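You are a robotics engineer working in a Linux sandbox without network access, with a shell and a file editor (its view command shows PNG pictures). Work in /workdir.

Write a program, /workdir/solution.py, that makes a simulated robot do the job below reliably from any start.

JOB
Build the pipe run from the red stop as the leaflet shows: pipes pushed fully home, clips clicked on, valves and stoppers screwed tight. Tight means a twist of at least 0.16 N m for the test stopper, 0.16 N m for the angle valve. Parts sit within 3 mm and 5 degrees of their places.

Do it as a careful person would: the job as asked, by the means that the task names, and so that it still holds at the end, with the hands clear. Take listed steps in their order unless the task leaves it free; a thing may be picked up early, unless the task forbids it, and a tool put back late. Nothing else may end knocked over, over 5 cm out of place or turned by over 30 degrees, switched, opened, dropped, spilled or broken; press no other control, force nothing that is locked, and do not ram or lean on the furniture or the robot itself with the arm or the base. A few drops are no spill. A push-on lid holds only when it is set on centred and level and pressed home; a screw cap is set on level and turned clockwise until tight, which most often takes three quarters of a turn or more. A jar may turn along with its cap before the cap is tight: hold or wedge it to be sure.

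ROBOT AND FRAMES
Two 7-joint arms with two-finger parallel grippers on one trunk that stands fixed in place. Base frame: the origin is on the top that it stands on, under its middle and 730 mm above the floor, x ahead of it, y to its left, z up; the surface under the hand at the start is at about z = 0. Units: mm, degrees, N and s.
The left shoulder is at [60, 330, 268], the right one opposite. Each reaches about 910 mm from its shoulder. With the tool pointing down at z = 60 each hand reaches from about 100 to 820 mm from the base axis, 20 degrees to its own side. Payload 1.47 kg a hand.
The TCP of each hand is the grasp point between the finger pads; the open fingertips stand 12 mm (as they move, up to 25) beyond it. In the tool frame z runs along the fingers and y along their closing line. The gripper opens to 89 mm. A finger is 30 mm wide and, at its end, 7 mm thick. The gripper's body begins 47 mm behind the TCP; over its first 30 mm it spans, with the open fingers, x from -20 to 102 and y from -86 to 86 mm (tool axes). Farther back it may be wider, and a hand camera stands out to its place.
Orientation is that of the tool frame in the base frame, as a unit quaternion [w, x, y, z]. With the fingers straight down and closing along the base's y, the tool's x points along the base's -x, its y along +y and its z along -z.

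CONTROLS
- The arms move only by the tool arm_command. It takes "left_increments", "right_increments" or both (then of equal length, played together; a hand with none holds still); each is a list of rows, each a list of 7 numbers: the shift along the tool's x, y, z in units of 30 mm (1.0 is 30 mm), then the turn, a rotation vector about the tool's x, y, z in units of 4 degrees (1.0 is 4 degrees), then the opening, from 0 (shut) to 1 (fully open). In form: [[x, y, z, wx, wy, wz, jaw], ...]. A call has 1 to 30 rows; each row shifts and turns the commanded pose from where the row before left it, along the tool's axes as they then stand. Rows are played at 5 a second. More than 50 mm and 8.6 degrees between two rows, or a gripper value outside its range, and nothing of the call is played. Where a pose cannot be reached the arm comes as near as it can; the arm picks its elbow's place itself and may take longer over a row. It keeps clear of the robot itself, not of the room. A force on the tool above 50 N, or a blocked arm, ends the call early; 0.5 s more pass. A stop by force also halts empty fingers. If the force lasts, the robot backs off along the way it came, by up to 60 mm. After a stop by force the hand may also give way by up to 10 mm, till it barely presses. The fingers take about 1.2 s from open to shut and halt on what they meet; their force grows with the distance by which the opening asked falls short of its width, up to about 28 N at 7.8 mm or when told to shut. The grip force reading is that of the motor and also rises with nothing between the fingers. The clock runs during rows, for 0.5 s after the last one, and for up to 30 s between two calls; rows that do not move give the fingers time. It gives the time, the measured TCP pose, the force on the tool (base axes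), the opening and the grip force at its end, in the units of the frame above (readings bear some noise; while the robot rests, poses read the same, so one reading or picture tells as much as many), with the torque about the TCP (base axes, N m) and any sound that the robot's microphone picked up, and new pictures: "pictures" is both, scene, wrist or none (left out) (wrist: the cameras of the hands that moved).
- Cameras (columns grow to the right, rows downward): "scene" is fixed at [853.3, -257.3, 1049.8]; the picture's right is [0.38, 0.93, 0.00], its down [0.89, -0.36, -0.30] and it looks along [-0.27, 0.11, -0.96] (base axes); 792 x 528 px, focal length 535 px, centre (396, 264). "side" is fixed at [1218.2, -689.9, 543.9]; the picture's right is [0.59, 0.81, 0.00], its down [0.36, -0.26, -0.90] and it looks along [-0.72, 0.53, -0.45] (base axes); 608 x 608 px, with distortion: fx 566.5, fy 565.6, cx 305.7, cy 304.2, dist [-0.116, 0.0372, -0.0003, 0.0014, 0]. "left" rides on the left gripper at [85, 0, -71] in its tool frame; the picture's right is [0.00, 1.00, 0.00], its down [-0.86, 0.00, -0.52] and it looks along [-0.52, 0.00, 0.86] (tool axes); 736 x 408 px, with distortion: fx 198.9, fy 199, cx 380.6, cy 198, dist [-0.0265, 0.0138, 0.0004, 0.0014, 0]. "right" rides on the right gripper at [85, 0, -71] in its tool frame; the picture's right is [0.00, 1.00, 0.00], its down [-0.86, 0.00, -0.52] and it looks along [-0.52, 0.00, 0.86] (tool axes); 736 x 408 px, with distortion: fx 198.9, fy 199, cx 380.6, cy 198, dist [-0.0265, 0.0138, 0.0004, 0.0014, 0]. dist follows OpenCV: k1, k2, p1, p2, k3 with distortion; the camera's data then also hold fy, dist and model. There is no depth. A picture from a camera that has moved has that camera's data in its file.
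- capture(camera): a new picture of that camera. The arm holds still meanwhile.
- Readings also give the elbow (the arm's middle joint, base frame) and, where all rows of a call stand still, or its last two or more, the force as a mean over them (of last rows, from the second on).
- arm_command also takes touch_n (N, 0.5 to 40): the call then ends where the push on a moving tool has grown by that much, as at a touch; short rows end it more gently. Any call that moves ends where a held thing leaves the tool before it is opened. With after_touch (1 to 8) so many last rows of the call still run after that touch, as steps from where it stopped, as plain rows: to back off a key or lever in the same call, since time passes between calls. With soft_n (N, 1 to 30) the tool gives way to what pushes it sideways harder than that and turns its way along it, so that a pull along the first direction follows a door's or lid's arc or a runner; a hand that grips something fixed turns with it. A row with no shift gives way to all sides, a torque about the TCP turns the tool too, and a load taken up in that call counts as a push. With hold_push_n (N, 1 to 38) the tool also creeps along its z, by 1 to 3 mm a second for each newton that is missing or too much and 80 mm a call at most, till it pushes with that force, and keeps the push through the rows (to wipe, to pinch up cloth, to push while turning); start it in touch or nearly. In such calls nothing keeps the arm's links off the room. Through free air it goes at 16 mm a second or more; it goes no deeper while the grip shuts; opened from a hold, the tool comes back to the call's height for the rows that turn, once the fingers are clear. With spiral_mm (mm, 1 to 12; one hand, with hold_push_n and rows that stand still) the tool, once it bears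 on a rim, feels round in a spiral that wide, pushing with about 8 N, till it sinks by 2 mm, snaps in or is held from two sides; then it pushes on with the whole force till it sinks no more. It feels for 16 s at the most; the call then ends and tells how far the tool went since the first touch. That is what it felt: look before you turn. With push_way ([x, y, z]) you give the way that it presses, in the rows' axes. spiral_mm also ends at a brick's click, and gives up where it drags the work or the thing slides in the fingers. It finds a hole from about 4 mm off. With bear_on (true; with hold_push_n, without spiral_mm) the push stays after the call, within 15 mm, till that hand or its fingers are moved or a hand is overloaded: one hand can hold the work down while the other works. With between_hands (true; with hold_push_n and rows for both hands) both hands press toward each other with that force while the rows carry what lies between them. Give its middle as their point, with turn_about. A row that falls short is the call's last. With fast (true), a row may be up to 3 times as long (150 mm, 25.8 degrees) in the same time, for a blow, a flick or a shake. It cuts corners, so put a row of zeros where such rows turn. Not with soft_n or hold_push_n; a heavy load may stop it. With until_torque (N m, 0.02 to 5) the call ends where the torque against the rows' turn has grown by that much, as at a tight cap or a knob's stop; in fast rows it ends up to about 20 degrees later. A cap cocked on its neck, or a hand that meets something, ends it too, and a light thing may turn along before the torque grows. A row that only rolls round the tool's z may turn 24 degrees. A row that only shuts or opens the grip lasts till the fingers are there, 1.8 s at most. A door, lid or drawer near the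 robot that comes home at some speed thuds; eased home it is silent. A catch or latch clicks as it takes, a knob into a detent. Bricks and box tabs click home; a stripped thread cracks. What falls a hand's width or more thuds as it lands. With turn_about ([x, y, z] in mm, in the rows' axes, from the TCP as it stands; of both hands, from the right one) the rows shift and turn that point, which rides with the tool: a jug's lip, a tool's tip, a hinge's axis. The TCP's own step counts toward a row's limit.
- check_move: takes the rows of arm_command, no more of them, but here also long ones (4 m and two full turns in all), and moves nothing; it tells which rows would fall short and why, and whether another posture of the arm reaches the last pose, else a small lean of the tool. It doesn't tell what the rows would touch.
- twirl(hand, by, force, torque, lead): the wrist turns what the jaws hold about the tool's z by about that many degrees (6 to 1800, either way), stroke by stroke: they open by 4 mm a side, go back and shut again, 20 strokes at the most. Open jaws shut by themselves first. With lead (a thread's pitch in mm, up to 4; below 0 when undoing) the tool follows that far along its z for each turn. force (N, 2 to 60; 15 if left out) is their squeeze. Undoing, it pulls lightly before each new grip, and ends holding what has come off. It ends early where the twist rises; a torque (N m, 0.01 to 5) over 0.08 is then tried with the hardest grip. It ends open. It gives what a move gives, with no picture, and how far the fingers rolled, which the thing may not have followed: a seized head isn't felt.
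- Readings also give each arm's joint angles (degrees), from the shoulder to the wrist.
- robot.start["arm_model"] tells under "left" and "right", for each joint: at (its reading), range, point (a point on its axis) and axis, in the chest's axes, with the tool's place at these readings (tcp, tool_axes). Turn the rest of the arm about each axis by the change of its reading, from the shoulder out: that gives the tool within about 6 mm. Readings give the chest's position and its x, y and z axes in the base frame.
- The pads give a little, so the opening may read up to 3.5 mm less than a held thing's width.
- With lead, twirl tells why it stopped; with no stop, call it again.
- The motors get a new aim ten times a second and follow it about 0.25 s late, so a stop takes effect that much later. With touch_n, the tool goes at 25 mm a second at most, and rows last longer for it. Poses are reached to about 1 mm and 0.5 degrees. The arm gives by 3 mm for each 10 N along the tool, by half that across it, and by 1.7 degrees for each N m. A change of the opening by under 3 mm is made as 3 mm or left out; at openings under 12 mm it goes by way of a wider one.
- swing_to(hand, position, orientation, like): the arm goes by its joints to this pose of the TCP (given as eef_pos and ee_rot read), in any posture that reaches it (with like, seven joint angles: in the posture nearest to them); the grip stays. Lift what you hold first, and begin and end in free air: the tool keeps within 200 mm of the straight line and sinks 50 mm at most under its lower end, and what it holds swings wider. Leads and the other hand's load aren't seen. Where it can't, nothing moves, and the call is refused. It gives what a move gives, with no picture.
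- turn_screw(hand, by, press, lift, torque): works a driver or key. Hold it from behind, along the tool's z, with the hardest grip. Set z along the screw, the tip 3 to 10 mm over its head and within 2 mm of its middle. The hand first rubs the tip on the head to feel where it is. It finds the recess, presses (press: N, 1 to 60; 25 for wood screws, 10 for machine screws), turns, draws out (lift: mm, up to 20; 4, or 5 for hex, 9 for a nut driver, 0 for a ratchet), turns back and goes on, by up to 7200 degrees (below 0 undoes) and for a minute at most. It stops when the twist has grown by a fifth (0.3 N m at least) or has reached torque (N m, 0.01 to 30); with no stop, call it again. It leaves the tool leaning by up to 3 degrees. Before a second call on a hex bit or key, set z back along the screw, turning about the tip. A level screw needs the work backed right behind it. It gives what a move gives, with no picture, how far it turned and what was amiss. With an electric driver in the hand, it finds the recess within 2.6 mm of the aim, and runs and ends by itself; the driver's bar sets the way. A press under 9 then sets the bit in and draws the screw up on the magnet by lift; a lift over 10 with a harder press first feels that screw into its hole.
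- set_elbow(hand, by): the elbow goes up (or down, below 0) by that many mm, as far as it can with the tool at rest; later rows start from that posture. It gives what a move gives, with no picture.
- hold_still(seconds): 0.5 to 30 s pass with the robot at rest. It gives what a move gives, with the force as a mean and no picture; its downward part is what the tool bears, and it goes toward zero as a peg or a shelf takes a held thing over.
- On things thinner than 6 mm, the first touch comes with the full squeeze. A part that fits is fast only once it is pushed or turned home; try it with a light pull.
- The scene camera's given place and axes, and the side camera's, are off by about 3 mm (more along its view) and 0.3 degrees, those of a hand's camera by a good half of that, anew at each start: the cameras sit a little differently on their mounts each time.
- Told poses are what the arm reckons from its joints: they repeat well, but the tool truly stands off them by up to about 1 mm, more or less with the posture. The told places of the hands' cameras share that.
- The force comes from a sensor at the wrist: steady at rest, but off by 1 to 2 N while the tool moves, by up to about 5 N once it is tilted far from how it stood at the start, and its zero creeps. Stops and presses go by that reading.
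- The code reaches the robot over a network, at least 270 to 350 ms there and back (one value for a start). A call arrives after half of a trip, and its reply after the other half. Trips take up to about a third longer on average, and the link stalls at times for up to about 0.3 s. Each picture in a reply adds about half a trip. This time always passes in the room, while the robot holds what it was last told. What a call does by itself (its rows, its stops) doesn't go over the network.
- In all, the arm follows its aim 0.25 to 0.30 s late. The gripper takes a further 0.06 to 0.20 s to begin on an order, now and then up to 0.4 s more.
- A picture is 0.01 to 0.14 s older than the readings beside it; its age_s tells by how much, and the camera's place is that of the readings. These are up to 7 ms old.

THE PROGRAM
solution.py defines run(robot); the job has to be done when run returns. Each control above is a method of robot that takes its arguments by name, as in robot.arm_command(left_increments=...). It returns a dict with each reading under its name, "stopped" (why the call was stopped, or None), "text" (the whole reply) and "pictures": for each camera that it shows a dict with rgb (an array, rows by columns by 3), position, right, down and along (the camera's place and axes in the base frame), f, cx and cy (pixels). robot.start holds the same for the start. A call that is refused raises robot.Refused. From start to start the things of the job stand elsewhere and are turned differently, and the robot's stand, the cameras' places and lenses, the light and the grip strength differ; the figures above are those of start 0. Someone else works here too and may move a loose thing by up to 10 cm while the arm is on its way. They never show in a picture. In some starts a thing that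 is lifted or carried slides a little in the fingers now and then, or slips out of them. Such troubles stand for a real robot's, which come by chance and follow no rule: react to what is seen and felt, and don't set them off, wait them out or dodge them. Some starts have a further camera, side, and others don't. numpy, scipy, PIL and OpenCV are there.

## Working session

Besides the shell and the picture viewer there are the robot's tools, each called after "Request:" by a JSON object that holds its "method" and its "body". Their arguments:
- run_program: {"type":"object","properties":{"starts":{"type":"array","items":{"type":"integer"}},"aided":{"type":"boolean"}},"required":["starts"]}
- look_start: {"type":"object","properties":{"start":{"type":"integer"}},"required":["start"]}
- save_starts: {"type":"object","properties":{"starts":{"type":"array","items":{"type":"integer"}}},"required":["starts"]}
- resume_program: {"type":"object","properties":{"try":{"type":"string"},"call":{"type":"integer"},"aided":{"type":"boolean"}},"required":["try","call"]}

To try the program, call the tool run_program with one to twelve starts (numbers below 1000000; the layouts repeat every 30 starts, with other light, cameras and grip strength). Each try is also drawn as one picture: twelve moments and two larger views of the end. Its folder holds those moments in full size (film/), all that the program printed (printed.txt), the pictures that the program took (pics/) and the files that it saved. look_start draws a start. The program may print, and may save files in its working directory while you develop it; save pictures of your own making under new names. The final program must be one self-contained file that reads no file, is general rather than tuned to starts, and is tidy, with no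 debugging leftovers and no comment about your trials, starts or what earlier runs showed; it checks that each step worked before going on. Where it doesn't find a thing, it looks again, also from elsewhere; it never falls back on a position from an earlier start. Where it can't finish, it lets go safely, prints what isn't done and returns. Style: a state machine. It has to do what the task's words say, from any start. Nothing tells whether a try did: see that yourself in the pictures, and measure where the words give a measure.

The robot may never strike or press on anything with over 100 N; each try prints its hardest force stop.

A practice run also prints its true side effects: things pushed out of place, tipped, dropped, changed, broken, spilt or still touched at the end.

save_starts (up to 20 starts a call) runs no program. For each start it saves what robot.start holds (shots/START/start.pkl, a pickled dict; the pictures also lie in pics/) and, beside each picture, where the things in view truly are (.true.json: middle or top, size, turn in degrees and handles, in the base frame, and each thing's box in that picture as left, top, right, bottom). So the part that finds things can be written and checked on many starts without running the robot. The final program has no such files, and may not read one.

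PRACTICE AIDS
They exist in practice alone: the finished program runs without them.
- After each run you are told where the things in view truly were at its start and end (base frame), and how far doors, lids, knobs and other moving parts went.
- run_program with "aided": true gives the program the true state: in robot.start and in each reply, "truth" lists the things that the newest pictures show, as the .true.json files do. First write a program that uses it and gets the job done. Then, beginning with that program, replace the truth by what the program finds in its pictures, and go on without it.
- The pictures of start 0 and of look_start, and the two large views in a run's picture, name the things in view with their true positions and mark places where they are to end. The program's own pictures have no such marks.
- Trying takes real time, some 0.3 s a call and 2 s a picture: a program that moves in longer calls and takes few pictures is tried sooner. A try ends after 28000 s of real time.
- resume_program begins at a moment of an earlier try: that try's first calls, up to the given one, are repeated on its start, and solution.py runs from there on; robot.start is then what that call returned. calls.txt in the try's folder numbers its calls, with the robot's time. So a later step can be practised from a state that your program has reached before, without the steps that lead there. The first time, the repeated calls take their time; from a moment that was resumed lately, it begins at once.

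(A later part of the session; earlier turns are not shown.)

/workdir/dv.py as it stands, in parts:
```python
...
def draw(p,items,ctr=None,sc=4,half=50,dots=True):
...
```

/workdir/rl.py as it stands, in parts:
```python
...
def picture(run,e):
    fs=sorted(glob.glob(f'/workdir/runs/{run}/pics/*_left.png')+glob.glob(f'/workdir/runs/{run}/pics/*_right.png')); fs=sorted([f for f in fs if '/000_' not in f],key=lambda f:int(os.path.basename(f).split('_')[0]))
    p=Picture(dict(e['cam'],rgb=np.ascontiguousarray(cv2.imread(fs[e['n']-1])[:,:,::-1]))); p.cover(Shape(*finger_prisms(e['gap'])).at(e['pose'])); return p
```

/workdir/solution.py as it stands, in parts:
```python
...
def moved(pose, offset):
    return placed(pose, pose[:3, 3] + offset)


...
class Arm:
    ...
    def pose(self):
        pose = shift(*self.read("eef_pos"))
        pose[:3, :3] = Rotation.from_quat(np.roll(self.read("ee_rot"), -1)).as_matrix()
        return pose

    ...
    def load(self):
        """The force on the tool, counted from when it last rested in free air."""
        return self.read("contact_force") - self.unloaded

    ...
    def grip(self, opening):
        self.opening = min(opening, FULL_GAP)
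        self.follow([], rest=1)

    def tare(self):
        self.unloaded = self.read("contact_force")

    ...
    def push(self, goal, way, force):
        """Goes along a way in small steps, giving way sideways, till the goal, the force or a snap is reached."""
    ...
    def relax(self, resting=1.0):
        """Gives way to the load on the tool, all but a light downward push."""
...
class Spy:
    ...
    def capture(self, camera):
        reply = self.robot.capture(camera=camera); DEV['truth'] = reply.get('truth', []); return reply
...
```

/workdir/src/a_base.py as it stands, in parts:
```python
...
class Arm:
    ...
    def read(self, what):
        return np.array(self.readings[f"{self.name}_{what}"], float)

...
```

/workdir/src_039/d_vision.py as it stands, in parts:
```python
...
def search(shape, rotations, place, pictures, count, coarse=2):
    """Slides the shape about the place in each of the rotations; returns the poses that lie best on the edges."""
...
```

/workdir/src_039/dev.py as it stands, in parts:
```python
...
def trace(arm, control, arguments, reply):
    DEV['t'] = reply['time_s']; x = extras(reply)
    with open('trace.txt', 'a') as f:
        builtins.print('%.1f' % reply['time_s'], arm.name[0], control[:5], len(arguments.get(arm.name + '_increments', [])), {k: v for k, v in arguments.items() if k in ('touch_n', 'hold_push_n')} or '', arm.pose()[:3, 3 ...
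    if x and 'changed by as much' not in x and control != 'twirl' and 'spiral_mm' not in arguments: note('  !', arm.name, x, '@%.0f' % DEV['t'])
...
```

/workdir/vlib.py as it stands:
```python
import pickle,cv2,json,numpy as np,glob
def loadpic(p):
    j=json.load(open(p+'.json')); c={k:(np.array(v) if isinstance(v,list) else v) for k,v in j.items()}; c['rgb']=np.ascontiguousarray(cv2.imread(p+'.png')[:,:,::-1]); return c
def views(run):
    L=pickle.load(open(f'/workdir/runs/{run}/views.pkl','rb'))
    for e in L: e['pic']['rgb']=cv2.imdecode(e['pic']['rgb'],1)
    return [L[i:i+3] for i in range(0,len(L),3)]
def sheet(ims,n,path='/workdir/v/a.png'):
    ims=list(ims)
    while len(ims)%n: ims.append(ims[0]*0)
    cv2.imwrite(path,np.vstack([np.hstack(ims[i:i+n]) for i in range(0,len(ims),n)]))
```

```bash
cd /workdir; cat src/t_clip.py src/dev.py; cat mk; awk '$0 ~ /29[0-3]\.[0-9]/' runs/040_start124/calls.txt | cut -c1-160 | head; head -3 runs/040_start124/calls.txt | cut -c1-200; ls runs/040_start124
```

```text
def run(robot):
    l, r = arms(robot)
    T = placed(spin(Z, -20) @ DOWN, [571, 180, 12 + 36 - 14 + 24])
    l.move(moved(T, Z * 90)); show(l, 'over'); l.call('set_elbow', hand='left', by=150); show(l, 'elbow')
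    l.move(moved(T, Z * 40)); snap(l, 'c0')
    l.settle(moved(T, Z * 20)); print(l.feel(-20 * Z)); l.grip(0); show(l, 'grip'); snap(l, 'c1')
    l.nudge(Z * 70)
    S = placed(spin(Z, -89.6) @ DOWN, [467.3, 66, T[2, 3] + 4])
    l.move(moved(S, Z * 70)); l.settle(moved(S, Z * 40)); show(l, 'above'); snap(l, 'c2')
    truth(l, 'clip')
    print(l.feel(-45 * Z, 3)); show(l, 'touch')
    for k in range(22):
        l.nudge(-1.5 * Z, rest=2); show(l, 'push')
        if l.force()[2] > 38: break
    truth(l, 'clip')
    l.nudge(Z * l.force()[2] / 2.6, rest=2); show(l, 'relax')
    for k in range(3):
        l.nudge(Z * 1, rest=2); show(l, 'pull')
    l.nudge(-3 * Z)
    l.grip(60); l.nudge(Z * 50); snap(l, 'c3')
    truth(l, 'clip')
    pad()


import pickle, time, builtins
np.set_printoptions(suppress=True, linewidth=250)
DEV = dict(truth=[], t=0, n=0, pics=[], t0=time.time())
def note(*a):
    with open('log.txt', 'a') as f: builtins.print(*a, *(['@%.0f/%.0f' % (DEV['t'], time.time() - DEV['t0'])] if a[0][0] != ' ' else []), file=f)
def extras(reply):
    return ' | '.join(l for l in reply['text'].split('\n') if not l.startswith(('left_', 'right_', 'chest', 'time_s', 'left joints', 'right joints', 'truth', 'hardest press', 'stops so far')))[:300]
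def trace(arm, control, arguments, reply):
    DEV['t'] = reply['time_s']; x = extras(reply)
    with open('trace.txt', 'a') as f:
        builtins.print('%.1f' % reply['time_s'], arm.name[0], control[:5], len(arguments.get(arm.name + '_increments', [])), {k: v for k, v in arguments.items() if k in ('touch_n', 'hold_push_n')} or '', arm.pose()[:3, 3], 'F', arm.load().round(1), 'M', arm.read('moment'), 'gap', arm.gap(), 'J', arm.read('joint angles').round().astype(int), x[:120], file=f)
    if x and 'changed by as much' not in x and control != 'twirl' and 'spiral_mm' not in arguments: note('  !', arm.name, x, '@%.0f' % DEV['t'])
def keep(hand, data, picture):
    DEV['n'] += 1
    with open('views.pkl', 'ab') as f:
        pickle.dump(dict(n=DEV['n'], t=DEV['t'], hand=hand.name, pose=hand.pose(), gap=hand.gap(), truth=DEV['truth'], cam={**{k: v for k, v in data.items() if k != 'rgb'}, 'position': picture.eye, 'right': picture.axes[0], 'down': picture.axes[1], 'along': picture.axes[2]}), f)
def versus(kind, pose):
    c = apply(pose, kind.shape.middle); T = [t for t in DEV['truth'] if kind.name in t['name'] and 'board' not in t['name'] and 'leaflet' not in t['name'] and (kind is not PIPE or 'copper' in t['name'])]
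    if not T: return '#%d at %s tilt %.0f' % (DEV['n'], c.round(), angle_between(pose[:3, 2], Z))
    t = min(T, key=lambda t: np.linalg.norm(c - t['centre']))
    return '#%d at %s err %s tilt %.0f/%.0f' % (DEV['n'], c.round(), (c - t['centre']).round(1), angle_between(pose[:3, 2], Z), t['tilt'])
class Spy:
    def __init__(self, robot): self.robot = robot
    def __getattr__(self, name): return getattr(self.robot, name)
    def capture(self, camera):
        reply = self.robot.capture(camera=camera); DEV['truth'] = reply.get('truth', []); return reply
def run(robot):
    Job(Spy(robot)).run()
#!/bin/bash
cd /workdir; M="src/a_base.py src/b_shapes.py src/c_models.py src/d_vision.py src/e_survey.py src/f_kinds.py src/g_world.py src/h_planner.py src/i_hand.py src/j_job.py"
if [ "$1" = final ]; then cat $M | grep -v '#DEV' > solution.py; else cat $M src/dev.py $1 > solution.py; fi
python -c "import ast;ast.parse(open('solution.py').read())"; python -m pyflakes solution.py 2>/dev/null | head
174 290.3 s arm_command
175 291.8 s arm_command
176 293.1 s arm_command
1 2.2 s swing_to
2 4.3 s swing_to
3 6.5 s swing_to
calls.txt
film
film.png
log.txt
pics
printed.txt
solution.py
trace.txt
views.pkl
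```

```bash
cd /workdir; cp solution.py /tmp/solution_040.py; cat > src/t_push.py <<'E'


def run(robot):
    print(sorted(robot.start.keys()))
    class A(Arm):
        def __init__(self, robot, name, readings):
            self.robot, self.name, self.readings = robot, name, readings
            self.aim = self.pose(); self.opening = 0; self.unloaded = np.zeros(3); self.snaps = 0
    readings = dict(robot.start)
    l, r = A(robot, 'left', readings), A(robot, 'right', readings)
    l.tare()
    def show(tag):
        T = robot.capture(camera='left')['truth']
        s = ''
        for t in T:
            if np.linalg.norm(np.array(t['centre'][:2]) - (465, -170)) < 70 or 'rail' in t['name'] or 'board' in t['name']:
                s += ' | %s %s tilt %s' % (t['name'][:10], np.round(t['centre'], 1), t.get('tilt'))
        print(tag, l.pose()[:3, 3], l.load().round(1), 'R', r.pose()[:3, 3], r.load().round(1), s)
    print(l.pose().round(2))
    show('start')
    home = moved(l.pose(), -35 * Y)
    for f in (8, 14, 17, 19, 21, 23, 26, 30):
        l.push(home, -Y, f); show(f)
    l.relax(); show('relaxed')
    l.grip(30); show('open')
E
./mk src/t_push.py
```

```text
(no output)
```

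Request:
{"method": "resume_program", "body": {"try": "040_start124", "call": 176, "aided": true}}

```text
start 124: the program ran to its end; ended at 362 s after 56 calls; force stops 0; side effects: run fitting1 is still touched; picture: runs/041_start124/film.png
truly, at the start (base frame, mm): brass elbow middle [385.0, -259.0, 35.0], turned 3.0 degrees; copper pipe middle [560.0, -155.0, 27.0], turned 90.0 degrees; brass tee middle [514.0, -411.0, 35.0], turned 143.0 degrees; copper pipe middle [560.0, -20.0, 27.0], turned 90.0 degrees; brass tee middle [480.0, 398.0, 30.0], turned 35.0 degrees; copper pipe middle [560.0, 115.0, 27.0], turned 90.0 degrees; brass elbow middle [398.0, -18.0, 35.0], turned -83.0 degrees; pipe clip middle [680.0, 114.0, 20.0], turned -54.0 degrees; pipe clip middle [699.0, 21.0, 20.0], turned -8.0 degrees; pipe clip middle [598.0, 344.0, 20.0], turned -15.0 degrees; test stopper middle [536.0, -235.0, 26.0], turned -157.0 degrees; angle valve middle [708.0, -121.0, 24.0], turned -11.0 degrees; angle valve middle [670.0, 249.0, 25.0], turned 159.0 degrees; test stopper middle [649.0, 310.0, 26.0], turned -100.0 degrees; leaflet middle [226.0, -83.0, 133.0], turned 91.0 degrees; mounting rail middle [465.0, -20.0, 23.0], turned 90.0 degrees
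truly, at the end (base frame, mm): brass elbow middle [465.0, -206.0, 39.0], turned 90.0 degrees; copper pipe middle [466.0, -152.0, 38.0], turned 89.0 degrees; brass tee middle [514.0, -412.0, 35.0], turned 143.0 degrees; copper pipe middle [561.0, -21.0, 26.0], turned 90.0 degrees; brass tee middle [480.0, 398.0, 30.0], turned 35.0 degrees; copper pipe middle [560.0, 114.0, 26.0], turned 90.0 degrees; brass elbow middle [398.0, -19.0, 35.0], turned -83.0 degrees; pipe clip middle [680.0, 113.0, 20.0], turned -124.0 degrees; pipe clip middle [699.0, 20.0, 20.0], turned -132.0 degrees; pipe clip middle [598.0, 343.0, 20.0], turned -130.0 degrees; test stopper middle [536.0, -236.0, 26.0], turned -157.0 degrees; angle valve middle [708.0, -122.0, 24.0], turned -11.0 degrees; angle valve middle [670.0, 248.0, 25.0], turned 159.0 degrees; test stopper middle [649.0, 309.0, 26.0], turned -100.0 degrees; mounting rail middle [465.0, -22.0, 23.0], turned 90.0 degrees; pipe run job board middle [535.0, -21.0, 14.0], turned 90.0 degrees
-128.   35.] tilt 4 | mounting r [465. -20.  23.] tilt 0 | pipe run j [535. -20.  14.] tilt 0
8 [ 465.9 -120.8   55.9] [-1.1 10.5  2.2] R [ 465.7 -220.5   82.3] [-1.   0.6 30.4]  | brass elbo [ 465. -204.   39.] tilt 0 | copper pip [ 466. -134.   35.] tilt 4 | mounting r [465. -20.  23.] tilt 0 | pipe run j [535. -20.  14.] tilt 0
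14 [ 466.1 -122.5   55.7] [-0.8 15.9  2.2] R [ 465.9 -221.8   82.2] [-1.  -0.8 30.3]  | brass elbo [ 465. -205.   39.] tilt 0 | copper pip [ 466. -136.   35.] tilt 4 | mounting r [465. -21.  23.] tilt 0 | pipe run j [535. -20.  14.] tilt 0
17 [ 466.  -122.8   55.4] [ 0.7 18.1  0.9] R [ 465.9 -221.9   82.2] [-0.9 -0.8 30.5]  | brass elbo [ 465. -205.   39.] tilt 0 | copper pip [ 466. -136.   35.] tilt 4 | mounting r [465. -21.  23.] tilt 0 | pipe run j [535. -20.  14.] tilt 0
19 [ 466.  -123.2   55.3] [ 0.1 19.2  1.4] R [ 465.9 -221.9   82.2] [-1.  -0.9 30.3]  | brass elbo [ 465. -205.   39.] tilt 0 | copper pip [ 466. -136.   35.] tilt 3 | mounting r [465. -21.  23.] tilt 0 | pipe run j [535. -20.  14.] tilt 0
21 [ 465.6 -142.3   55. ] [ 1.1 21.5  0.2] R [ 465.9 -222.1   82. ] [-1.3 -1.8 30.6]  | brass elbo [ 465. -205.   39.] tilt 0 | copper pip [ 465. -149.   39.] tilt 5 | mounting r [465. -21.  23.] tilt 0 | pipe run j [535. -21.  14.] tilt 0
23 [ 465.8 -144.7   54.6] [-0.9 26.5  0.7] R [ 465.9 -222.2   82. ] [-1.1 -2.  30.5]  | brass elbo [ 465. -205.   39.] tilt 0 | copper pip [ 466. -151.   39.] tilt 4 | mounting r [465. -21.  23.] tilt 0 | pipe run j [535. -21.  14.] tilt 0
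26 [ 465.8 -144.7   54.6] [-0.9 26.5  0.7] R [ 465.9 -222.2   82. ] [-1.1 -2.  30.5]  | brass elbo [ 465. -205.   39.] tilt 0 | copper pip [ 466. -151.   39.] tilt 4 | mounting r [465. -21.  23.] tilt 0 | pipe run j [535. -21.  14.] tilt 0
30 [ 465.7 -146.4   54.5] [-0.5 30.5 -0.6] R [ 465.9 -222.5   82. ] [-1.3 -2.6 30.8]  | brass elbo [ 465. -206.   39.] tilt 0 | copper pip [ 465. -152.   39.] tilt 4 | mounting r [465. -22.  23.] tilt 0 | pipe run j [535. -21.  14.] tilt 0
relaxed [ 466.  -146.    53.1] [ 0.8  2.4 -1.9] R [ 465.7 -222.7   82.2] [-1.7 -2.8 30.9]  | brass elbo [ 465. -206.   39.] tilt 0 | copper pip [ 466. -152.   38.] tilt 2 | mounting r [465. -22.  23.] tilt 0 | pipe run j [535. -21.  14.] tilt 0
open [ 465.1 -148.1   55. ] [-0.1 -0.5  0.4] R [ 465.7 -222.7   82.2] [-1.6 -2.9 30.7]  | brass elbo [ 465. -206.   39.] tilt 0 | copper pip [ 466. -152.   38.] tilt 2 | mounting r [465. -22.  23.] tilt 0 | pipe run j [535. -21.  14.] tilt 0
```

```bash
cd /workdir; cat > /tmp/pz.py <<'E'
import re,glob
for run in sorted(glob.glob('/workdir/runs/040_*')):
    L=open(run+'/log.txt').read().splitlines()
    T=[l for l in open(run+'/trace.txt').read().splitlines() if l[:1].isdigit()]
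    out=[]
    for i,l in enumerate(L):
        if l.startswith('PICK pipe') and 'final True' in L[i-1]:
            t=int(re.search(r'@(\d+)',l).group(1))
            g=next((x for x in T if float(x.split()[0])>t and re.search(r'gap 1[45]\.',x)),None)
            p=next((x for x in L[i:] if 'pushed to' in x),'')
            pos=re.search(r'\[(.*?)\] F',g).group(1).split()
            out.append('%s %s z%s %s'%(l[5:11],re.search(r'lean.*?\]',L[i-1]).group(0)[5:],pos[2],re.search(r'\[.*?\]',p).group(0)))
    print(run[-3:],' | '.join(out))
E
python3 /tmp/pz.py
```

```text
104 pipe 1 15 -> 15 [-13.   0.  21.] z48.9 [-7.7 -0.5 -2.4] | pipe 2 15 -> 15 [13.  0. 21.] z48.2 [-4.  -0.8 -1.8] | pipe 3 15 -> 15 [13.  0. 21.] z48.2 [-0.2 -0.8 -0.1]
110 pipe 1 15 -> 15 [-13.   0.  21.] z48. [-3.2 -0.6 -0. ] | pipe 1 25 -> 30 [-20.   0.  20.] z62.5 [18.1 -0.1  0.1] | pipe 2 15 -> 15 [13.  0. 21.] z47.2 [-3.2 -0.   0.3] | pipe 3 30 -> 30 [-20.   0.  20.] z46.6 [-2.9 -0.2 -0.2]
114 pipe 1 15 -> 15 [-13.   0.  21.] z48.8 [-8.9 -1.  -3. ] | pipe 2 15 -> 15 [13.  0. 21.] z48. [-0.7 -0.6 -0.3] | pipe 3 30 -> 30 [20.  0. 20.] z46.5 [ 0.2 -0.4 -0.4]
118 pipe 1 15 -> 15 [-6.  0. 23.] z50.5 [-11.2  -0.7  -3.2] | pipe 2 15 -> 15 [-13.   0.  21.] z49.7 [-2.  -0.5 -0.2] | pipe 3 15 -> 15 [-13.   0.  21.] z48. [-2.1 -0.7  0.2]
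119 pipe 1 15 -> 15 [13.  0. 21.] z47.5 [-7.8 -1.1 -1.3] | pipe 2 15 -> 15 [-13.   0.  21.] z47.8 [-1.1 -0.8 -0.2] | pipe 3 15 -> 15 [-13.   0.  21.] z47.7 [13.9 -1.2  1. ]
121 pipe 1 15 -> 15 [-6.  0. 23.] z49.7 [-9.8 -1.2 -3.3] | pipe 2 15 -> 15 [13.  0. 21.] z48.6 [-2.1 -1.1  0.2] | pipe 3 15 -> 15 [-13.   0.  21.] z47.7 [-2.3 -0.1  0.4]
124 pipe 1 15 -> 15 [13.  0. 21.] z47.5 [-6.9 -0.8 -1. ]
125 pipe 1 15 -> 15 [13.  0. 21.] z49.4 [-10.   -0.8  -3.1] | pipe 2 15 -> 15 [-6.  0. 23.] z51.2 [-8.  -0.7 -1.2] | pipe 3 15 -> 15 [13.  0. 21.] z48. [-0.7 -0.8 -0.1]
126 pipe 1 15 -> 15 [-13.   0.  21.] z48.7 [-7.4 -1.2 -2.5] | pipe 2 15 -> 15 [-13.   0.  21.] z48.7 [-1.4 -0.4 -0.2] | pipe 3 15 -> 15 [13.  0. 21.] z47.7 [-0.7 -0.9 -0.3]
127 pipe 1 15 -> 15 [ 6.  0. 23.] z50.3 [-9.9 -0.9 -4. ] | pipe 2 15 -> 15 [-13.   0.  21.] z48.6 [-1.1 -0.6 -0.2] | pipe 3 15 -> 15 [-13.   0.  21.] z48. [ 0.1 -0.2 -0.1]
128 pipe 1 15 -> 15 [-6.  0. 23.] z49.3 [-8.2 -0.8 -3.4] | pipe 2 15 -> 15 [-13.   0.  21.] z47.8 [-1.7 -0.8 -0.1] | pipe 3 15 -> 15 [13.  0. 21.] z46.9 [-1.6 -0.1  0. ]
129 pipe 1 15 -> 15 [13.  0. 21.] z49.2 [-8.2 -0.8 -3.7] | pipe 2 15 -> 15 [-13.   0.  21.] z48.9 [-1.7 -0.6 -0.2] | pipe 3 15 -> 15 [-13.   0.  21.] z47.7 [-1.8  0.1 -0.1]
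```

```bash
cd /workdir; grep -h "  gap " runs/040_*/log.txt | awk '{print $NF}' | sort -n | awk '{a[NR]=$1} END{print a[1],a[int(NR/10)],a[int(NR/2)],a[NR]}'; for r in 127 104; do echo == $r; grep -n -B9 -A3 "met something" runs/040_start$r/log.txt | cut -c1-200; done
```

```text
26.5 27.1 27.8 28.5
== 127
190-  target moved [ 0.5 -0.6 -0.2]
191-SET_DOWN clip 2 @1192/1650
192-  landed 1.5 [-0.1  0.3  0.8] [ 0.  -0.3]
193-FIND clip 2 @1206/1665
194-  recognise white clip plain 1.03 ev 929  #86 at [576.  28.  21.] err [-0.  -0.4  0.9] tilt 91/90
195-PLAN clip 2 @1218/1677
196-  hop clip left cost 8.4 final True width 43 lean 60 -> 30 [-17.   0.  44.] to [466.  18.  16.]
197-PICK clip 2 @1218/1678
198-  hover plain 1.01 [ 0.   1.3 -0. ] leeway 6.0 #87 at [576.  29.  21.] err [-0.1  0.9  0.8] tilt 90/90
199:SETBACK the fingers met something on the way down @1237/1693
200-RECOVER clip 2 @1237/1693
201-SURVEY clip 2 @1249/1702
202-  parts bl(618 -341) bl(705 20) wh(575 28) ch(656 -63) co?(277 -254) wh(512 400) wh?(652 -63) ch(651 420) ch?(710 -19)
203-SECURE clip 2 @1249/1704
204-FIND clip 2 @1249/1704
205-  recognise white clip plain 0.95 ev 844  #90 at [576.  28.  21.] err [-0.1 -0.4  1.1] tilt 91/90
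206-PLAN clip 2 @1264/1718
207-  hop clip left cost 9.1 final True width 43 lean 60 -> 30 [-17.   0.  44.] to [466.  18.  16.]
208-PICK clip 2 @1264/1718
209-  hover plain 0.93 [ 0.  1. -0.] leeway 6.0 #91 at [576.  29.  21.] err [-0.1  0.6  1.1] tilt 90/90
210:SETBACK the fingers met something on the way down @1284/1735
211-RECOVER clip 2 @1284/1735
212-SURVEY clip 2 @1295/1743
213-  parts bl(618 -341) bl(705 20) wh(575 28) ch(656 -63) co?(276 -254) wh(512 400) wh?(652 -63) ch(650 420) ch?(710 -19)
== 104
176-SET_DOWN clip 1 @1145/1550
177-  landed 1.2 [-0.2  0.   0.3] [0.3 0.5]
178-FIND clip 1 @1159/1564
179-  recognise white clip plain 1.12 ev 904  #85 at [ 576. -153.   21.] err [ 0.3 -0.2  0.9] tilt 90/90
180-  recognise blue stopper plain 0.92 ev 286  #85 at [ 538. -243.   27.] err [ 0.6 -0.4  1.3] tilt 92/92
181-PLAN clip 1 @1170/1576
182-  hop clip right cost 7.6 final True width 43 lean 45 -> 45 [-20.   0.  39.] to [ 467. -152.   17.]
183-PICK clip 1 @1170/1577
184-  hover plain 1.13 [-0.2 -0.5 -0. ] leeway 6.0 #86 at [ 576. -154.   21.] err [ 0.1 -0.7  0.9] tilt 90/90
185:SETBACK the fingers met something on the way down @1190/1591
186-RECOVER clip 1 @1190/1591
187-SURVEY clip 1 @1200/1599
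188-  parts bl(537 -243) ch(578 283) bl(699 206) wh(576 -153) wh(652 157) wh(621 87) ch(689 -218) wh?(572 276)
189-SECURE clip 1 @1200/1601
190-FIND clip 1 @1200/1601
191-  recognise white clip plain 1.12 ev 934  #89 at [ 576. -153.   21.] err [ 0.3 -0.3  1. ] tilt 90/90
192-  recognise blue stopper plain 0.93 ev 289  #89 at [ 538. -244.   27.] err [ 0.5 -0.5  1.4] tilt 92/92
193-PLAN clip 1 @1214/1614
194-  hop clip right cost 8.3 final True width 43 lean 45 -> 45 [-20.   0.  39.] to [ 467. -152.   17.]
195-PICK clip 1 @1214/1615
196-  hover plain 1.13 [ 0.2 -0.5  0. ] leeway 6.0 #90 at [ 576. -154.   21.] err [ 0.4 -0.8  1. ] tilt 90/90
197:SETBACK the fingers met something on the way down @1235/1630
198-RECOVER clip 1 @1235/1630
199-SURVEY clip 1 @1245/1638
200-  parts bl(537 -243) ch(578 283) bl(699 206) wh(576 -153) wh(652 157) wh(621 87) ch(689 -218) wh?(572 277)
```

```bash
cd /workdir; grep -n -B22 -A22 "is not home" runs/040_start118/log.txt | cut -c1-220; echo; grep -n "SETBACK" runs/040_*/log.txt | cut -c1-150
```

```text
349-SET_DOWN stopper on elbow 1 @2097/2753
350-  landed 2.1 [-0.5 -0.1  1.3] [ 0.  -0.6]
351-FIND stopper on elbow 1 @2111/2769
352-  recognise blue stopper plain 0.95 ev 539  #151 at [ 637. -243.   39.] err [1.8 0.3 2. ] tilt 0/0
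353-PLAN stopper on elbow 1 @2134/2791
354-  hop stopper right cost 1.7 final True width 28 lean 0 -> 0 [ 0.  0. 44.] to [ 464. -212.   52.]
355-PICK stopper on elbow 1 @2134/2792
356-  hover plain 1.05 [-0.1  0.1  0. ] leeway 6.0 #152 at [ 637. -243.   39.] err [1.7 0.4 2.1] tilt 0/0
357-  gap 27.0 [0.2 0.3 0.4] 27.6
358-CARRY stopper on elbow 1 @2150/2805
359-  in hand firm plain 0.88 ev 84 [ 0.  -0.  -0.1] [ 0. -0.  0.] #153 at [ 465. -212.  109.] err [0.7 1.1 1.8] tilt 0/0
360-  in hand slid plain 0.88 ev 85 [ 0.1 -0.1 -0.2] [ 0. -0.  0.] #153 at [ 465. -212.  109.] err [0.7 1.2 1.9] tilt 0/0
361-  measure elbow [-187.     0.2   15.4] #153 at [ 467. -206.   39.] err [0.7 0.8 0.3] tilt 0/0
362-  target moved [ 2.2 -0.7  0. ]
363-SET_DOWN stopper on elbow 1 @2158/2817
364-  landed 7.2 [ 0.  -0.1  0.6] [0.3 0.4]
365-DRIVE stopper on elbow 1 @2164/2826
366-  twirl fingers rolled: 1086.0 | strokes: 8 | stopped: the twist at the wrist rose to the torque asked for [ 466.6 -212.2   97.2]
367-  creep 3.5
368-VERIFY stopper on elbow 1 @2242/2942
369-  measure elbow [-189.3   -0.1   15.2] #156 at [ 467. -206.   39.] err [1.3 0.2 0.3] tilt 0/0
370-  verify plain 1.02 [ 0.1 -0.1  1.8] [-0.2  0.  -0. ] #156 at [ 467. -212.   76.] err [1.4 0.2 2.1] tilt 0/0
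371:SETBACK the stopper is not home @2254/2954
372-RECOVER stopper on elbow 1 @2254/2954
373-SURVEY stopper on elbow 1 @2264/2962
374-  parts bl(467 -211) bl(538 335)
375-SECURE stopper on elbow 1 @2264/2964
376-FIND stopper on elbow 1 @2264/2964
377-  recognise blue stopper plain 0.98 ev 547  #159 at [ 467. -212.   76.] err [1.3 0.4 2.2] tilt 0/0
378-PLAN stopper on elbow 1 @2279/2980
379-  hop stopper right cost 2.1 final True width 28 lean 0 -> 0 [ 0.  0. 47.] to [ 467. -212.   52.]
380-PICK stopper on elbow 1 @2279/2981
381-  hover plain 0.92 [-0.2 -1.7  0. ] leeway 6.0 #160 at [ 467. -213.   76.] err [ 1.2 -1.2  2.2] tilt 0/0
382-  gap 27.0 [-0.5  0.1  0.3] 27.8
383-DRIVE stopper on elbow 1 @2295/2995
384-  twirl fingers rolled: 2.0 | strokes: 2 | stopped: the twist at the wrist rose to the torque asked for [ 466.5 -213.4  101.7]
385-  creep -0.8
386-VERIFY stopper on elbow 1 @2312/3019
387-  measure elbow [-189.    -0.1   15.2] #163 at [ 467. -206.   39.] err [1.4 0.2 0.3] tilt 0/0
388-  verify plain 1.01 [-0.   0.1  1.3] [-0.3 -0.2  0.3] #163 at [ 467. -212.   76.] err [1.2 0.1 1.6] tilt 0/0
389-FIND stopper on elbow 2 @2325/3033
390-  recognise blue stopper plain 0.99 ev 418  #166 at [536. 335.  27.] err [0.2 0.5 0.6] tilt 92/92
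391-PLAN stopper on elbow 2 @2344/3053
392-  hop stopper left cost 12.9 final False width 28 lean 32 -> 60 [-18.   0.  37.] to [635. 198.  16.]
393-PICK stopper on elbow 2 @2344/3056

runs/040_start104/log.txt:100:SETBACK no tee was found @655/895
runs/040_start104/log.txt:185:SETBACK the fingers met something on the way down @1190/1591
runs/040_start104/log.txt:197:SETBACK the fingers met something on the way down @1235/1630
runs/040_start110/log.txt:46:SETBACK the fingertips did not land where they should @322/465
runs/040_start110/log.txt:65:SETBACK the fingertips did not land where they should @407/555
runs/040_start110/log.txt:138:SETBACK no tee was found @1111/1581
runs/040_start114/log.txt:318:SETBACK stopped in row 10 (right hand): the held thing left the tool; the commanded pose is now the measured one @1970/2
runs/040_start114/log.txt:406:SETBACK the stopper is no longer where it was @2451/3223
runs/040_start114/log.txt:464:SETBACK the fingers met something on the way down @2764/3532
runs/040_start118/log.txt:371:SETBACK the stopper is not home @2254/2954
runs/040_start119/log.txt:16:SETBACK stopped in row 5 (right hand): the held thing left the tool; the commanded pose is now the measured one @82/110
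runs/040_start119/log.txt:258:SETBACK stopped in row 8 (right hand): the held thing left the tool; the commanded pose is now the measured one @1658/22
runs/040_start119/log.txt:348:SETBACK stopped in row 7 (right hand): the held thing left the tool; the commanded pose is now the measured one @2184/29
runs/040_start124/log.txt:51:SETBACK the fingertips did not land where they should @401/527
runs/040_start124/log.txt:60:SETBACK the fingertips did not land where they should @441/563
runs/040_start124/log.txt:69:SETBACK the fingertips did not land where they should @478/594
runs/040_start124/log.txt:78:SETBACK the fingertips did not land where they should @518/628
runs/040_start124/log.txt:87:SETBACK the fingertips did not land where they should @555/660
runs/040_start124/log.txt:96:SETBACK the fingertips did not land where they should @592/691
runs/040_start124/log.txt:105:SETBACK the fingertips did not land where they should @633/725
runs/040_start127/log.txt:199:SETBACK the fingers met something on the way down @1237/1693
runs/040_start127/log.txt:210:SETBACK the fingers met something on the way down @1284/1735
runs/040_start128/log.txt:210:SETBACK stopped in row 11 (left hand): the held thing left the tool; the commanded pose is now the measured one @1377/18
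runs/040_start128/log.txt:261:SETBACK stopped in row 3 (right hand): the held thing left the tool; the commanded pose is now the measured one @1622/20
runs/040_start128/log.txt:282:SETBACK stopped in row 7 (right hand): the held thing left the tool; the commanded pose is now the measured one @1707/21
runs/040_start128/log.txt:384:SETBACK stopped in row 7 (right hand): the held thing left the tool; the commanded pose is now the measured one @2328/29
runs/040_start128/log.txt:429:SETBACK stopped in row 3 (right hand): the held thing left the tool; the commanded pose is now the measured one @2536/32
runs/040_start128/log.txt:455:SETBACK no stopper was found @2685/3370
runs/040_start128/log.txt:461:SETBACK no stopper was found @2722/3401
runs/040_start128/log.txt:467:SETBACK no stopper was found @2757/3431
runs/040_start128/log.txt:473:SETBACK no stopper was found @2795/3464
runs/040_start128/log.txt:479:SETBACK no stopper was found @2830/3493
runs/040_start128/log.txt:485:SETBACK no stopper was found @2864/3523
runs/040_start128/log.txt:491:SETBACK no stopper was found @2897/3550
```

```bash
cd /workdir; awk '$1>1222 && $1<1240' runs/040_start127/trace.txt | cut -c1-200; echo; awk '$1>1175 && $1<1192' runs/040_start104/trace.txt | cut -c1-200; sed -n 213,232p runs/040_start127/log.txt | cut -c1-200; sed -n 200,216p runs/040_start104/log.txt | cut -c1-200; cat rl.py dv.py
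```

```text
1223.2 l swing 0  [526.4  87.9 106.7] F [0.3 0.  0. ] M [ 0.02 -0.04  0.03] gap 88.7 J [ 38  24 -24 111  46  60 -74] 
1225.4 l swing 0  [576.6  53.1 133.9] F [ 0.3 -0.3  0. ] M [ 0.05 -0.03  0.07] gap 88.7 J [  30   30  -22  110   83   70 -133] 
1226.9 l arm_c 3  [576.7  53.7  95.4] F [ 0.3 -0.3  0.1] M [ 0.05 -0.02  0.07] gap 88.7 J [  28   34  -21  109   85   69 -137] 
1229.1 l arm_c 1  [576.5  53.6  95.5] F [0.  0.1 0. ] M [ 0.05 -0.02  0.07] gap 54.9 J [  28   34  -21  109   85   69 -137] 
1230.2 l arm_c 1  [576.1  54.8  95.4] F [ 0.1 -0.1  0.2] M [ 0.09 -0.02  0.06] gap 54.9 J [  28   34  -21  109   85   70 -137] 
1233.3 l arm_c 11 {'touch_n': 3.5} [576.1  54.2  60.5] F [ 0.2 -0.1 -0.1] M [ 0.04 -0.01  0.05] gap 54.9 J [  27   38  -19  108   88   69 -140] 
1235.2 l arm_c 5 {'touch_n': 3.5} [575.9  54.6  44.4] F [ 0.  -0.1 -0.4] M [ 0.02 -0.03  0.07] gap 54.9 J [  27   40  -19  108   89   68 -142] 
1237.2 l arm_c 6 {'touch_n': 3.5} [576.6  54.   41.9] F [ 0.1 -0.6  0.3] M [0.06 0.   0.06] gap 54.9 J [  26   41  -18  108   89   68 -142] stopped in row 6 (left hand): the force on the tool changed 
1239.0 l arm_c 4  [575.2  54.3  95.1] F [-0.2 -0.3  0. ] M [ 0.07 -0.05  0.1 ] gap 54.9 J [  27   34  -19  110   85   68 -137] 

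1176.2 r swing 0  [ 522.1 -151.1  101.4] F [ 0.6 -0.5 -0.3] M [ 0.02  0.1  -0.03] gap 88.7 J [ 30  22 -18 110  28  63 -65] 
1178.6 r swing 0  [ 583.2 -172.4  115.9] F [-0.1 -0.2  0. ] M [-0.01  0.01 -0.07] gap 88.7 J [  15   34  -18   96   52   80 -135] 
1179.9 r arm_c 2  [ 582.6 -172.6   97. ] F [-0.2  0.1  0. ] M [-0.02  0.   -0.06] gap 88.7 J [  14   36  -17   96   53   78 -137] 
1182.1 r arm_c 1  [ 582.7 -172.6   97.2] F [ 0.2 -0.2 -0.3] M [ 0.03  0.03 -0.04] gap 54.7 J [  14   36  -17   96   53   78 -137] 
1183.2 r arm_c 1  [ 582.7 -172.6   97.2] F [0.1 0.  0. ] M [-0.03  0.   -0.04] gap 54.7 J [  14   36  -17   96   53   78 -137] 
1186.3 r arm_c 11 {'touch_n': 3.5} [ 583.2 -174.    62.3] F [0.2 0.  0.3] M [-0.05  0.   -0.04] gap 54.7 J [  14   40  -16   96   54   76 -139] 
1187.9 r arm_c 4 {'touch_n': 3.5} [ 583.  -173.    48.8] F [0.3 0.2 0. ] M [-0.04  0.03 -0.03] gap 54.7 J [  13   41  -15   96   55   75 -140] 
1189.9 r arm_c 6 {'touch_n': 3.5} [ 583.2 -172.4   44.7] F [0.  0.5 0.2] M [-0.08  0.03 -0.03] gap 54.7 J [  13   42  -15   96   55   74 -140] stopped in row 6 (right hand): the force on the tool chan
1191.8 r arm_c 4  [ 582.8 -173.4   96.6] F [ 0.2 -0.2  0.1] M [-0.03  0.02 -0.06] gap 54.7 J [  13   36  -16   96   52   78 -136] 
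  parts bl(618 -341) bl(705 20) wh(575 28) ch(656 -63) co?(276 -254) wh(512 400) wh?(652 -63) ch(650 420) ch?(710 -19)
SECURE clip 2 @1295/1746
FIND clip 2 @1295/1746
  recognise white clip plain 0.98 ev 873  #94 at [576.  28.  21.] err [-0.1 -0.4  0.8] tilt 91/90
PLAN clip 2 @1310/1760
  hop clip left cost 10.0 final True width 43 lean 60 -> 30 [-19.   0.  47.] to [466.  18.  17.]
PICK clip 2 @1310/1760
  hover plain 1.08 [-0.5  0.6 -0. ] leeway 6.0 #95 at [575.  28.  21.] err [-0.7  0.1  0.8] tilt 90/90
  gap 43.1 [-10.6   3.1   1.4] 27.8
CARRY clip 2 @1331/1778
  in hand firm plain 0.80 ev 168 [ 0.5 -0.4  0.4] [ 0.8  0.5 -0.8] #96 at [465.  19.  88.] err [0.3 0.  0.8] tilt 1/3
  in hand slid plain 0.83 ev 178 [ 0.5 -0.5  0.4] [ 1.   1.1 -1.1] #96 at [465.  19.  88.] err [0.2 0.2 0.7] tilt 2/3
  target moved [ 0.2  0.8 -0.5]
SET_DOWN clip 2 @1344/1795
  landed 2.0 [-0.1  0.1  0.4] [ 0.1 -0.3]
DRIVE clip 2 @1359/1812
  ! left heard: snap @1379
  pressed -1.5 [-0.7 -0.3 10.4] snaps 1
VERIFY clip 2 @1383/1843
  verify plain 0.70 [ 0.2 -0.1 -0.1] [ 0.1 -0.3 -2. ] #99 at [466.  18.  34.] err [ 0.1 -0.5  0.5] tilt 0/0
  parts bl(537 -243) ch(578 283) bl(699 206) wh(576 -153) wh(652 157) wh(621 87) ch(689 -218) wh?(572 277)
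SECURE clip 1 @1245/1641
FIND clip 1 @1245/1641
  recognise white clip plain 1.13 ev 910  #93 at [ 576. -153.   21.] err [ 0.2 -0.4  0.7] tilt 90/90
  recognise blue stopper plain 0.88 ev 261  #93 at [ 537. -244.   27.] err [ 0.5 -0.6  1.3] tilt 91/92
PLAN clip 1 @1259/1655
  hop clip right cost 13.5 final False width 43 lean 30 -> 60 [-22.   0.  27.] to [ 621. -153.   13.]
PICK clip 1 @1259/1656
  hover plain 0.92 [-0.2 -0.4 -0.1] leeway 6.0 #94 at [ 576. -154.   21.] err [ 0.  -0.7  0.6] tilt 90/90
  gap 42.8 [0.2 0.2 0.1] 27.1
CARRY clip 1 @1278/1671
  in hand firm plain 0.87 ev 129 [-0.2 -0.1 -0.3] [0.  0.1 0.1] #95 at [ 621. -154.   87.] err [-0.1  0.2  0.2] tilt 0/0
  in hand slid plain 0.88 ev 133 [ 0.2 -0.2 -0.8] [0.1 0.4 0.2] #95 at [ 621. -153.   88.] err [-0.1  0.5  0.9] tilt 0/0
  target moved [-1.   0.2 -0.2]
SET_DOWN clip 1 @1292/1689
  landed -0.1 [-0.2  0.   1.1] [0.3 0.3]
FIND clip 1 @1306/1704
from dv import *
def load(run):
    L=[]; f=open(f'/workdir/runs/{run}/views.pkl','rb')
    while True:
        try: L.append(pickle.load(f))
        except EOFError: return L
def picture(run,e):
    fs=sorted(glob.glob(f'/workdir/runs/{run}/pics/*_left.png')+glob.glob(f'/workdir/runs/{run}/pics/*_right.png')); fs=sorted([f for f in fs if '/000_' not in f],key=lambda f:int(os.path.basename(f).split('_')[0]))
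    p=Picture(dict(e['cam'],rgb=np.ascontiguousarray(cv2.imread(fs[e['n']-1])[:,:,::-1]))); p.cover(Shape(*finger_prisms(e['gap'])).at(e['pose'])); return p
import sys,os
def build(*mods):
    g={'__name__':'dv'}
    exec(''.join(open(f'/workdir/src/{m}.py').read() for m in mods),g); return g
globals().update(build('a_base','b_shapes','c_models','d_vision','e_survey','f_kinds','g_world','h_planner','i_hand','j_job','dev'))
from vlib import *
def draw(p,items,ctr=None,sc=4,half=50,dots=True):
    if ctr is None: ctr=apply(items[0][1],items[0][0].middle)
    m=p.project(np.array(ctr,float))
    A=np.array([[sc,0,sc*(half-m[0]+.5)-.5],[0,sc,sc*(half-m[1]+.5)-.5]])
    im=cv2.warpAffine(p.rgb[:,:,::-1],A,(int(2*half*sc),int(2*half*sc)),flags=cv2.INTER_CUBIC)
    for shape,pose in items if dots else []:
        P,_,d,f,w=p.match(shape,pose,0.8)
        for q,ff,ww in zip((p.project(P)-m+half)*sc-.5,f,w):
            if ww>0.05 and np.abs(q).max()<3000: cv2.circle(im,(int(q[0]*16),int(q[1]*16)),int(10+sc*2),(0,255,0) if ff>.3 else (255,0,255),-1,cv2.LINE_AA,4)
    return im
from scipy.spatial import cKDTree
def fitdims(fn,q,samples,slack,iters=6,zero_mean=None,prior=2.0,reaches=(2,1.4,1,1,.8,.8),about=None):
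    """samples: list of [pose, pictures]; q dict of dims"""
    names=list(q); q={k:v+0.013*np.sin(i*1.7+1) for i,(k,v) in enumerate(q.items())}; slack=np.array(slack,float)
    P0=[s[0].copy() for s in samples]
    for it in range(iters):
        M=fn(**q); tree=cKDTree(M.points); D=[]
        for n in names:
            for eps in (1e-4,-1e-4):
                M2=fn(**{**q,n:q[n]+eps})
                if len(M2.points)==len(M.points): break
            D.append((M2.points-M.points)/eps if len(M2.points)==len(M.points) else 0*M.points)
        D=np.array(D); H=np.eye(len(names))/prior**2; b=np.zeros(len(names)); back=[]
        for s in samples:
            pose,pics=s[:2]
            P,A,d,f,w=map(np.concatenate,zip(*[p.match(M,pose,reaches[min(it,len(reaches)-1)]) for p in pics]))
            i=tree.query(apply(inv(pose),P))[1]; Al=A@pose[:3,:3]
            Jq=np.einsum('knj,nj->nk',D[:,i],Al); Jp=np.c_[Al,np.radians(np.cross(M.points[i]-M.middle,Al))]*slack; W=f*w/4
            Hp=inv((Jp.T*W)@Jp+np.eye(6)); C=(Jq.T*W)@Jp; bp=(Jp.T*W)@d
            H+=(Jq.T*W)@Jq-C@Hp@C.T; b+=(Jq.T*W)@d-C@Hp@bp; back.append((Hp,C,bp))
        if zero_mean is not None:
            m=np.mean([(inv(p0)@s[0])[:3,3]+(slack*(Hp@bp))[:3] for s,p0,(Hp,C,bp) in zip(samples,P0,back)],0); G=np.mean([-(slack[:,None]*(Hp@C.T))[:3] for Hp,C,bp in back],0)
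            H+=zero_mean*G.T@G; b+=-zero_mean*G.T@m
        dq=np.linalg.solve(H,b)
        for n,x in zip(names,dq): q[n]+=x
        for s,(Hp,C,bp) in zip(samples,back):
            st=slack*(Hp@(bp-C.T@dq)); s[0]=s[0]@shift(*M.middle)@shift(*st[:3])@spin(st[3:])@shift(*-M.middle)
    M=fn(**q); sd=np.sqrt(np.diag(inv(H)))
    print({n:(round(float(q[n]),2)) for n in names},'sd',sd.round(2),'support %.3f'%np.mean([support(M,*s[:2])[0] for s in samples]))
    return q
```

```bash
cd /workdir; export OMP_NUM_THREADS=1 OPENBLAS_NUM_THREADS=1; cat > /tmp/v1.py <<'E'
import sys; sys.path.insert(0,'/workdir')
from rl import *
ims=[]
for run,ns,c in (('040_start127',(84,85,87),(570,28,20)),('040_start104',(83,84,86),(570,-153,20))):
    L=load(run)
    for n in ns:
        e=L[n-1]; p=picture(run,e)
        ims.append(draw(p,[],ctr=c,sc=2.6,half=90,dots=False))
    print([ (t['name'],t['centre'],t.get('size'),t['tilt']) for t in L[ns[0]-1]['truth'] if np.linalg.norm(np.array(t['centre'])-c)<40])
sheet(ims,3)
E
python3 /tmp/v1.py; sed -n 180,192p runs/040_start127/log.txt | cut -c1-200;  sed -n 166,178p runs/040_start104/log.txt | cut -c1-200
```

```text
[('pipe clip', [576.0, 28.0, 20.0], [16.0, 43.0, 36.0], 90), ('pipe run job board', [535.0, 28.0, 14.0], [800.0, 360.0, 28.0], 0)]
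[('pipe clip', [576.0, -153.0, 20.0], [16.0, 43.0, 36.0], 90)]
  recognise white clip plain 1.00 ev 874  #81 at [516. -38.  20.] err [-0.1  0.   0.5] tilt 89/90
PLAN clip 2 @1153/1609
  hop clip left cost 18.8 final False width 43 lean 0 -> 0 [18.  0. 14.] to [575.  11.  20.]
PICK clip 2 @1153/1615
  hover plain 0.96 [ 0.4 -0.9 -0.1] leeway 6.0 #82 at [516. -39.  20.] err [ 0.3 -0.7  0.4] tilt 90/90
  gap 42.8 [0.1 0.1 0.3] 27.4
CARRY clip 2 @1184/1639
  glide off 16 [-1. -0.  0.]
  in hand firm plain 0.79 ev 156 [-0.1 -0.  -0. ] [-0.1  0.2  0.1] #83 at [576.  29.  77.] err [0.5 0.2 1.4] tilt 90/90
  in hand slid plain 0.80 ev 158 [-0.2 -0.   0. ] [-0.1  0.4  0.1] #83 at [576.  29.  77.] err [0.5 0.3 1.4] tilt 90/90
  target moved [ 0.5 -0.6 -0.2]
SET_DOWN clip 2 @1192/1650
  landed 1.5 [-0.1  0.3  0.8] [ 0.  -0.3]
  recognise white clip plain 1.01 ev 880  #80 at [697.  75.  21.] err [-0.3  0.   1.3] tilt 92/90
PLAN clip 1 @1098/1502
  hop clip right cost 20.6 final False width 43 lean 30 -> 30 [22.  0.  1.] to [ 569. -137.   21.]
PICK clip 1 @1098/1507
  hover plain 0.87 [ 0.2 -1.1 -0.2] leeway 6.0 #81 at [697.  74.  21.] err [-0.1 -1.   1.1] tilt 90/90
  gap 42.8 [-0.1 -0.4  0.2] 27.4
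CARRY clip 1 @1130/1532
  in hand firm plain 0.79 ev 124 [0.1 0.  0. ] [0.  0.2 0. ] #82 at [ 575. -153.   77.] err [0.3 0.9 0.4] tilt 90/90
  in hand slid plain 0.80 ev 127 [ 0.6  0.  -0.5] [0.1 0.2 0.1] #82 at [ 575. -153.   78.] err [0.1 1.5 0.6] tilt 90/90
  target moved [-0.1  0.8 -0.7]
SET_DOWN clip 1 @1145/1550
  landed 1.2 [-0.2  0.   0.3] [0.3 0.5]
FIND clip 1 @1159/1564
```

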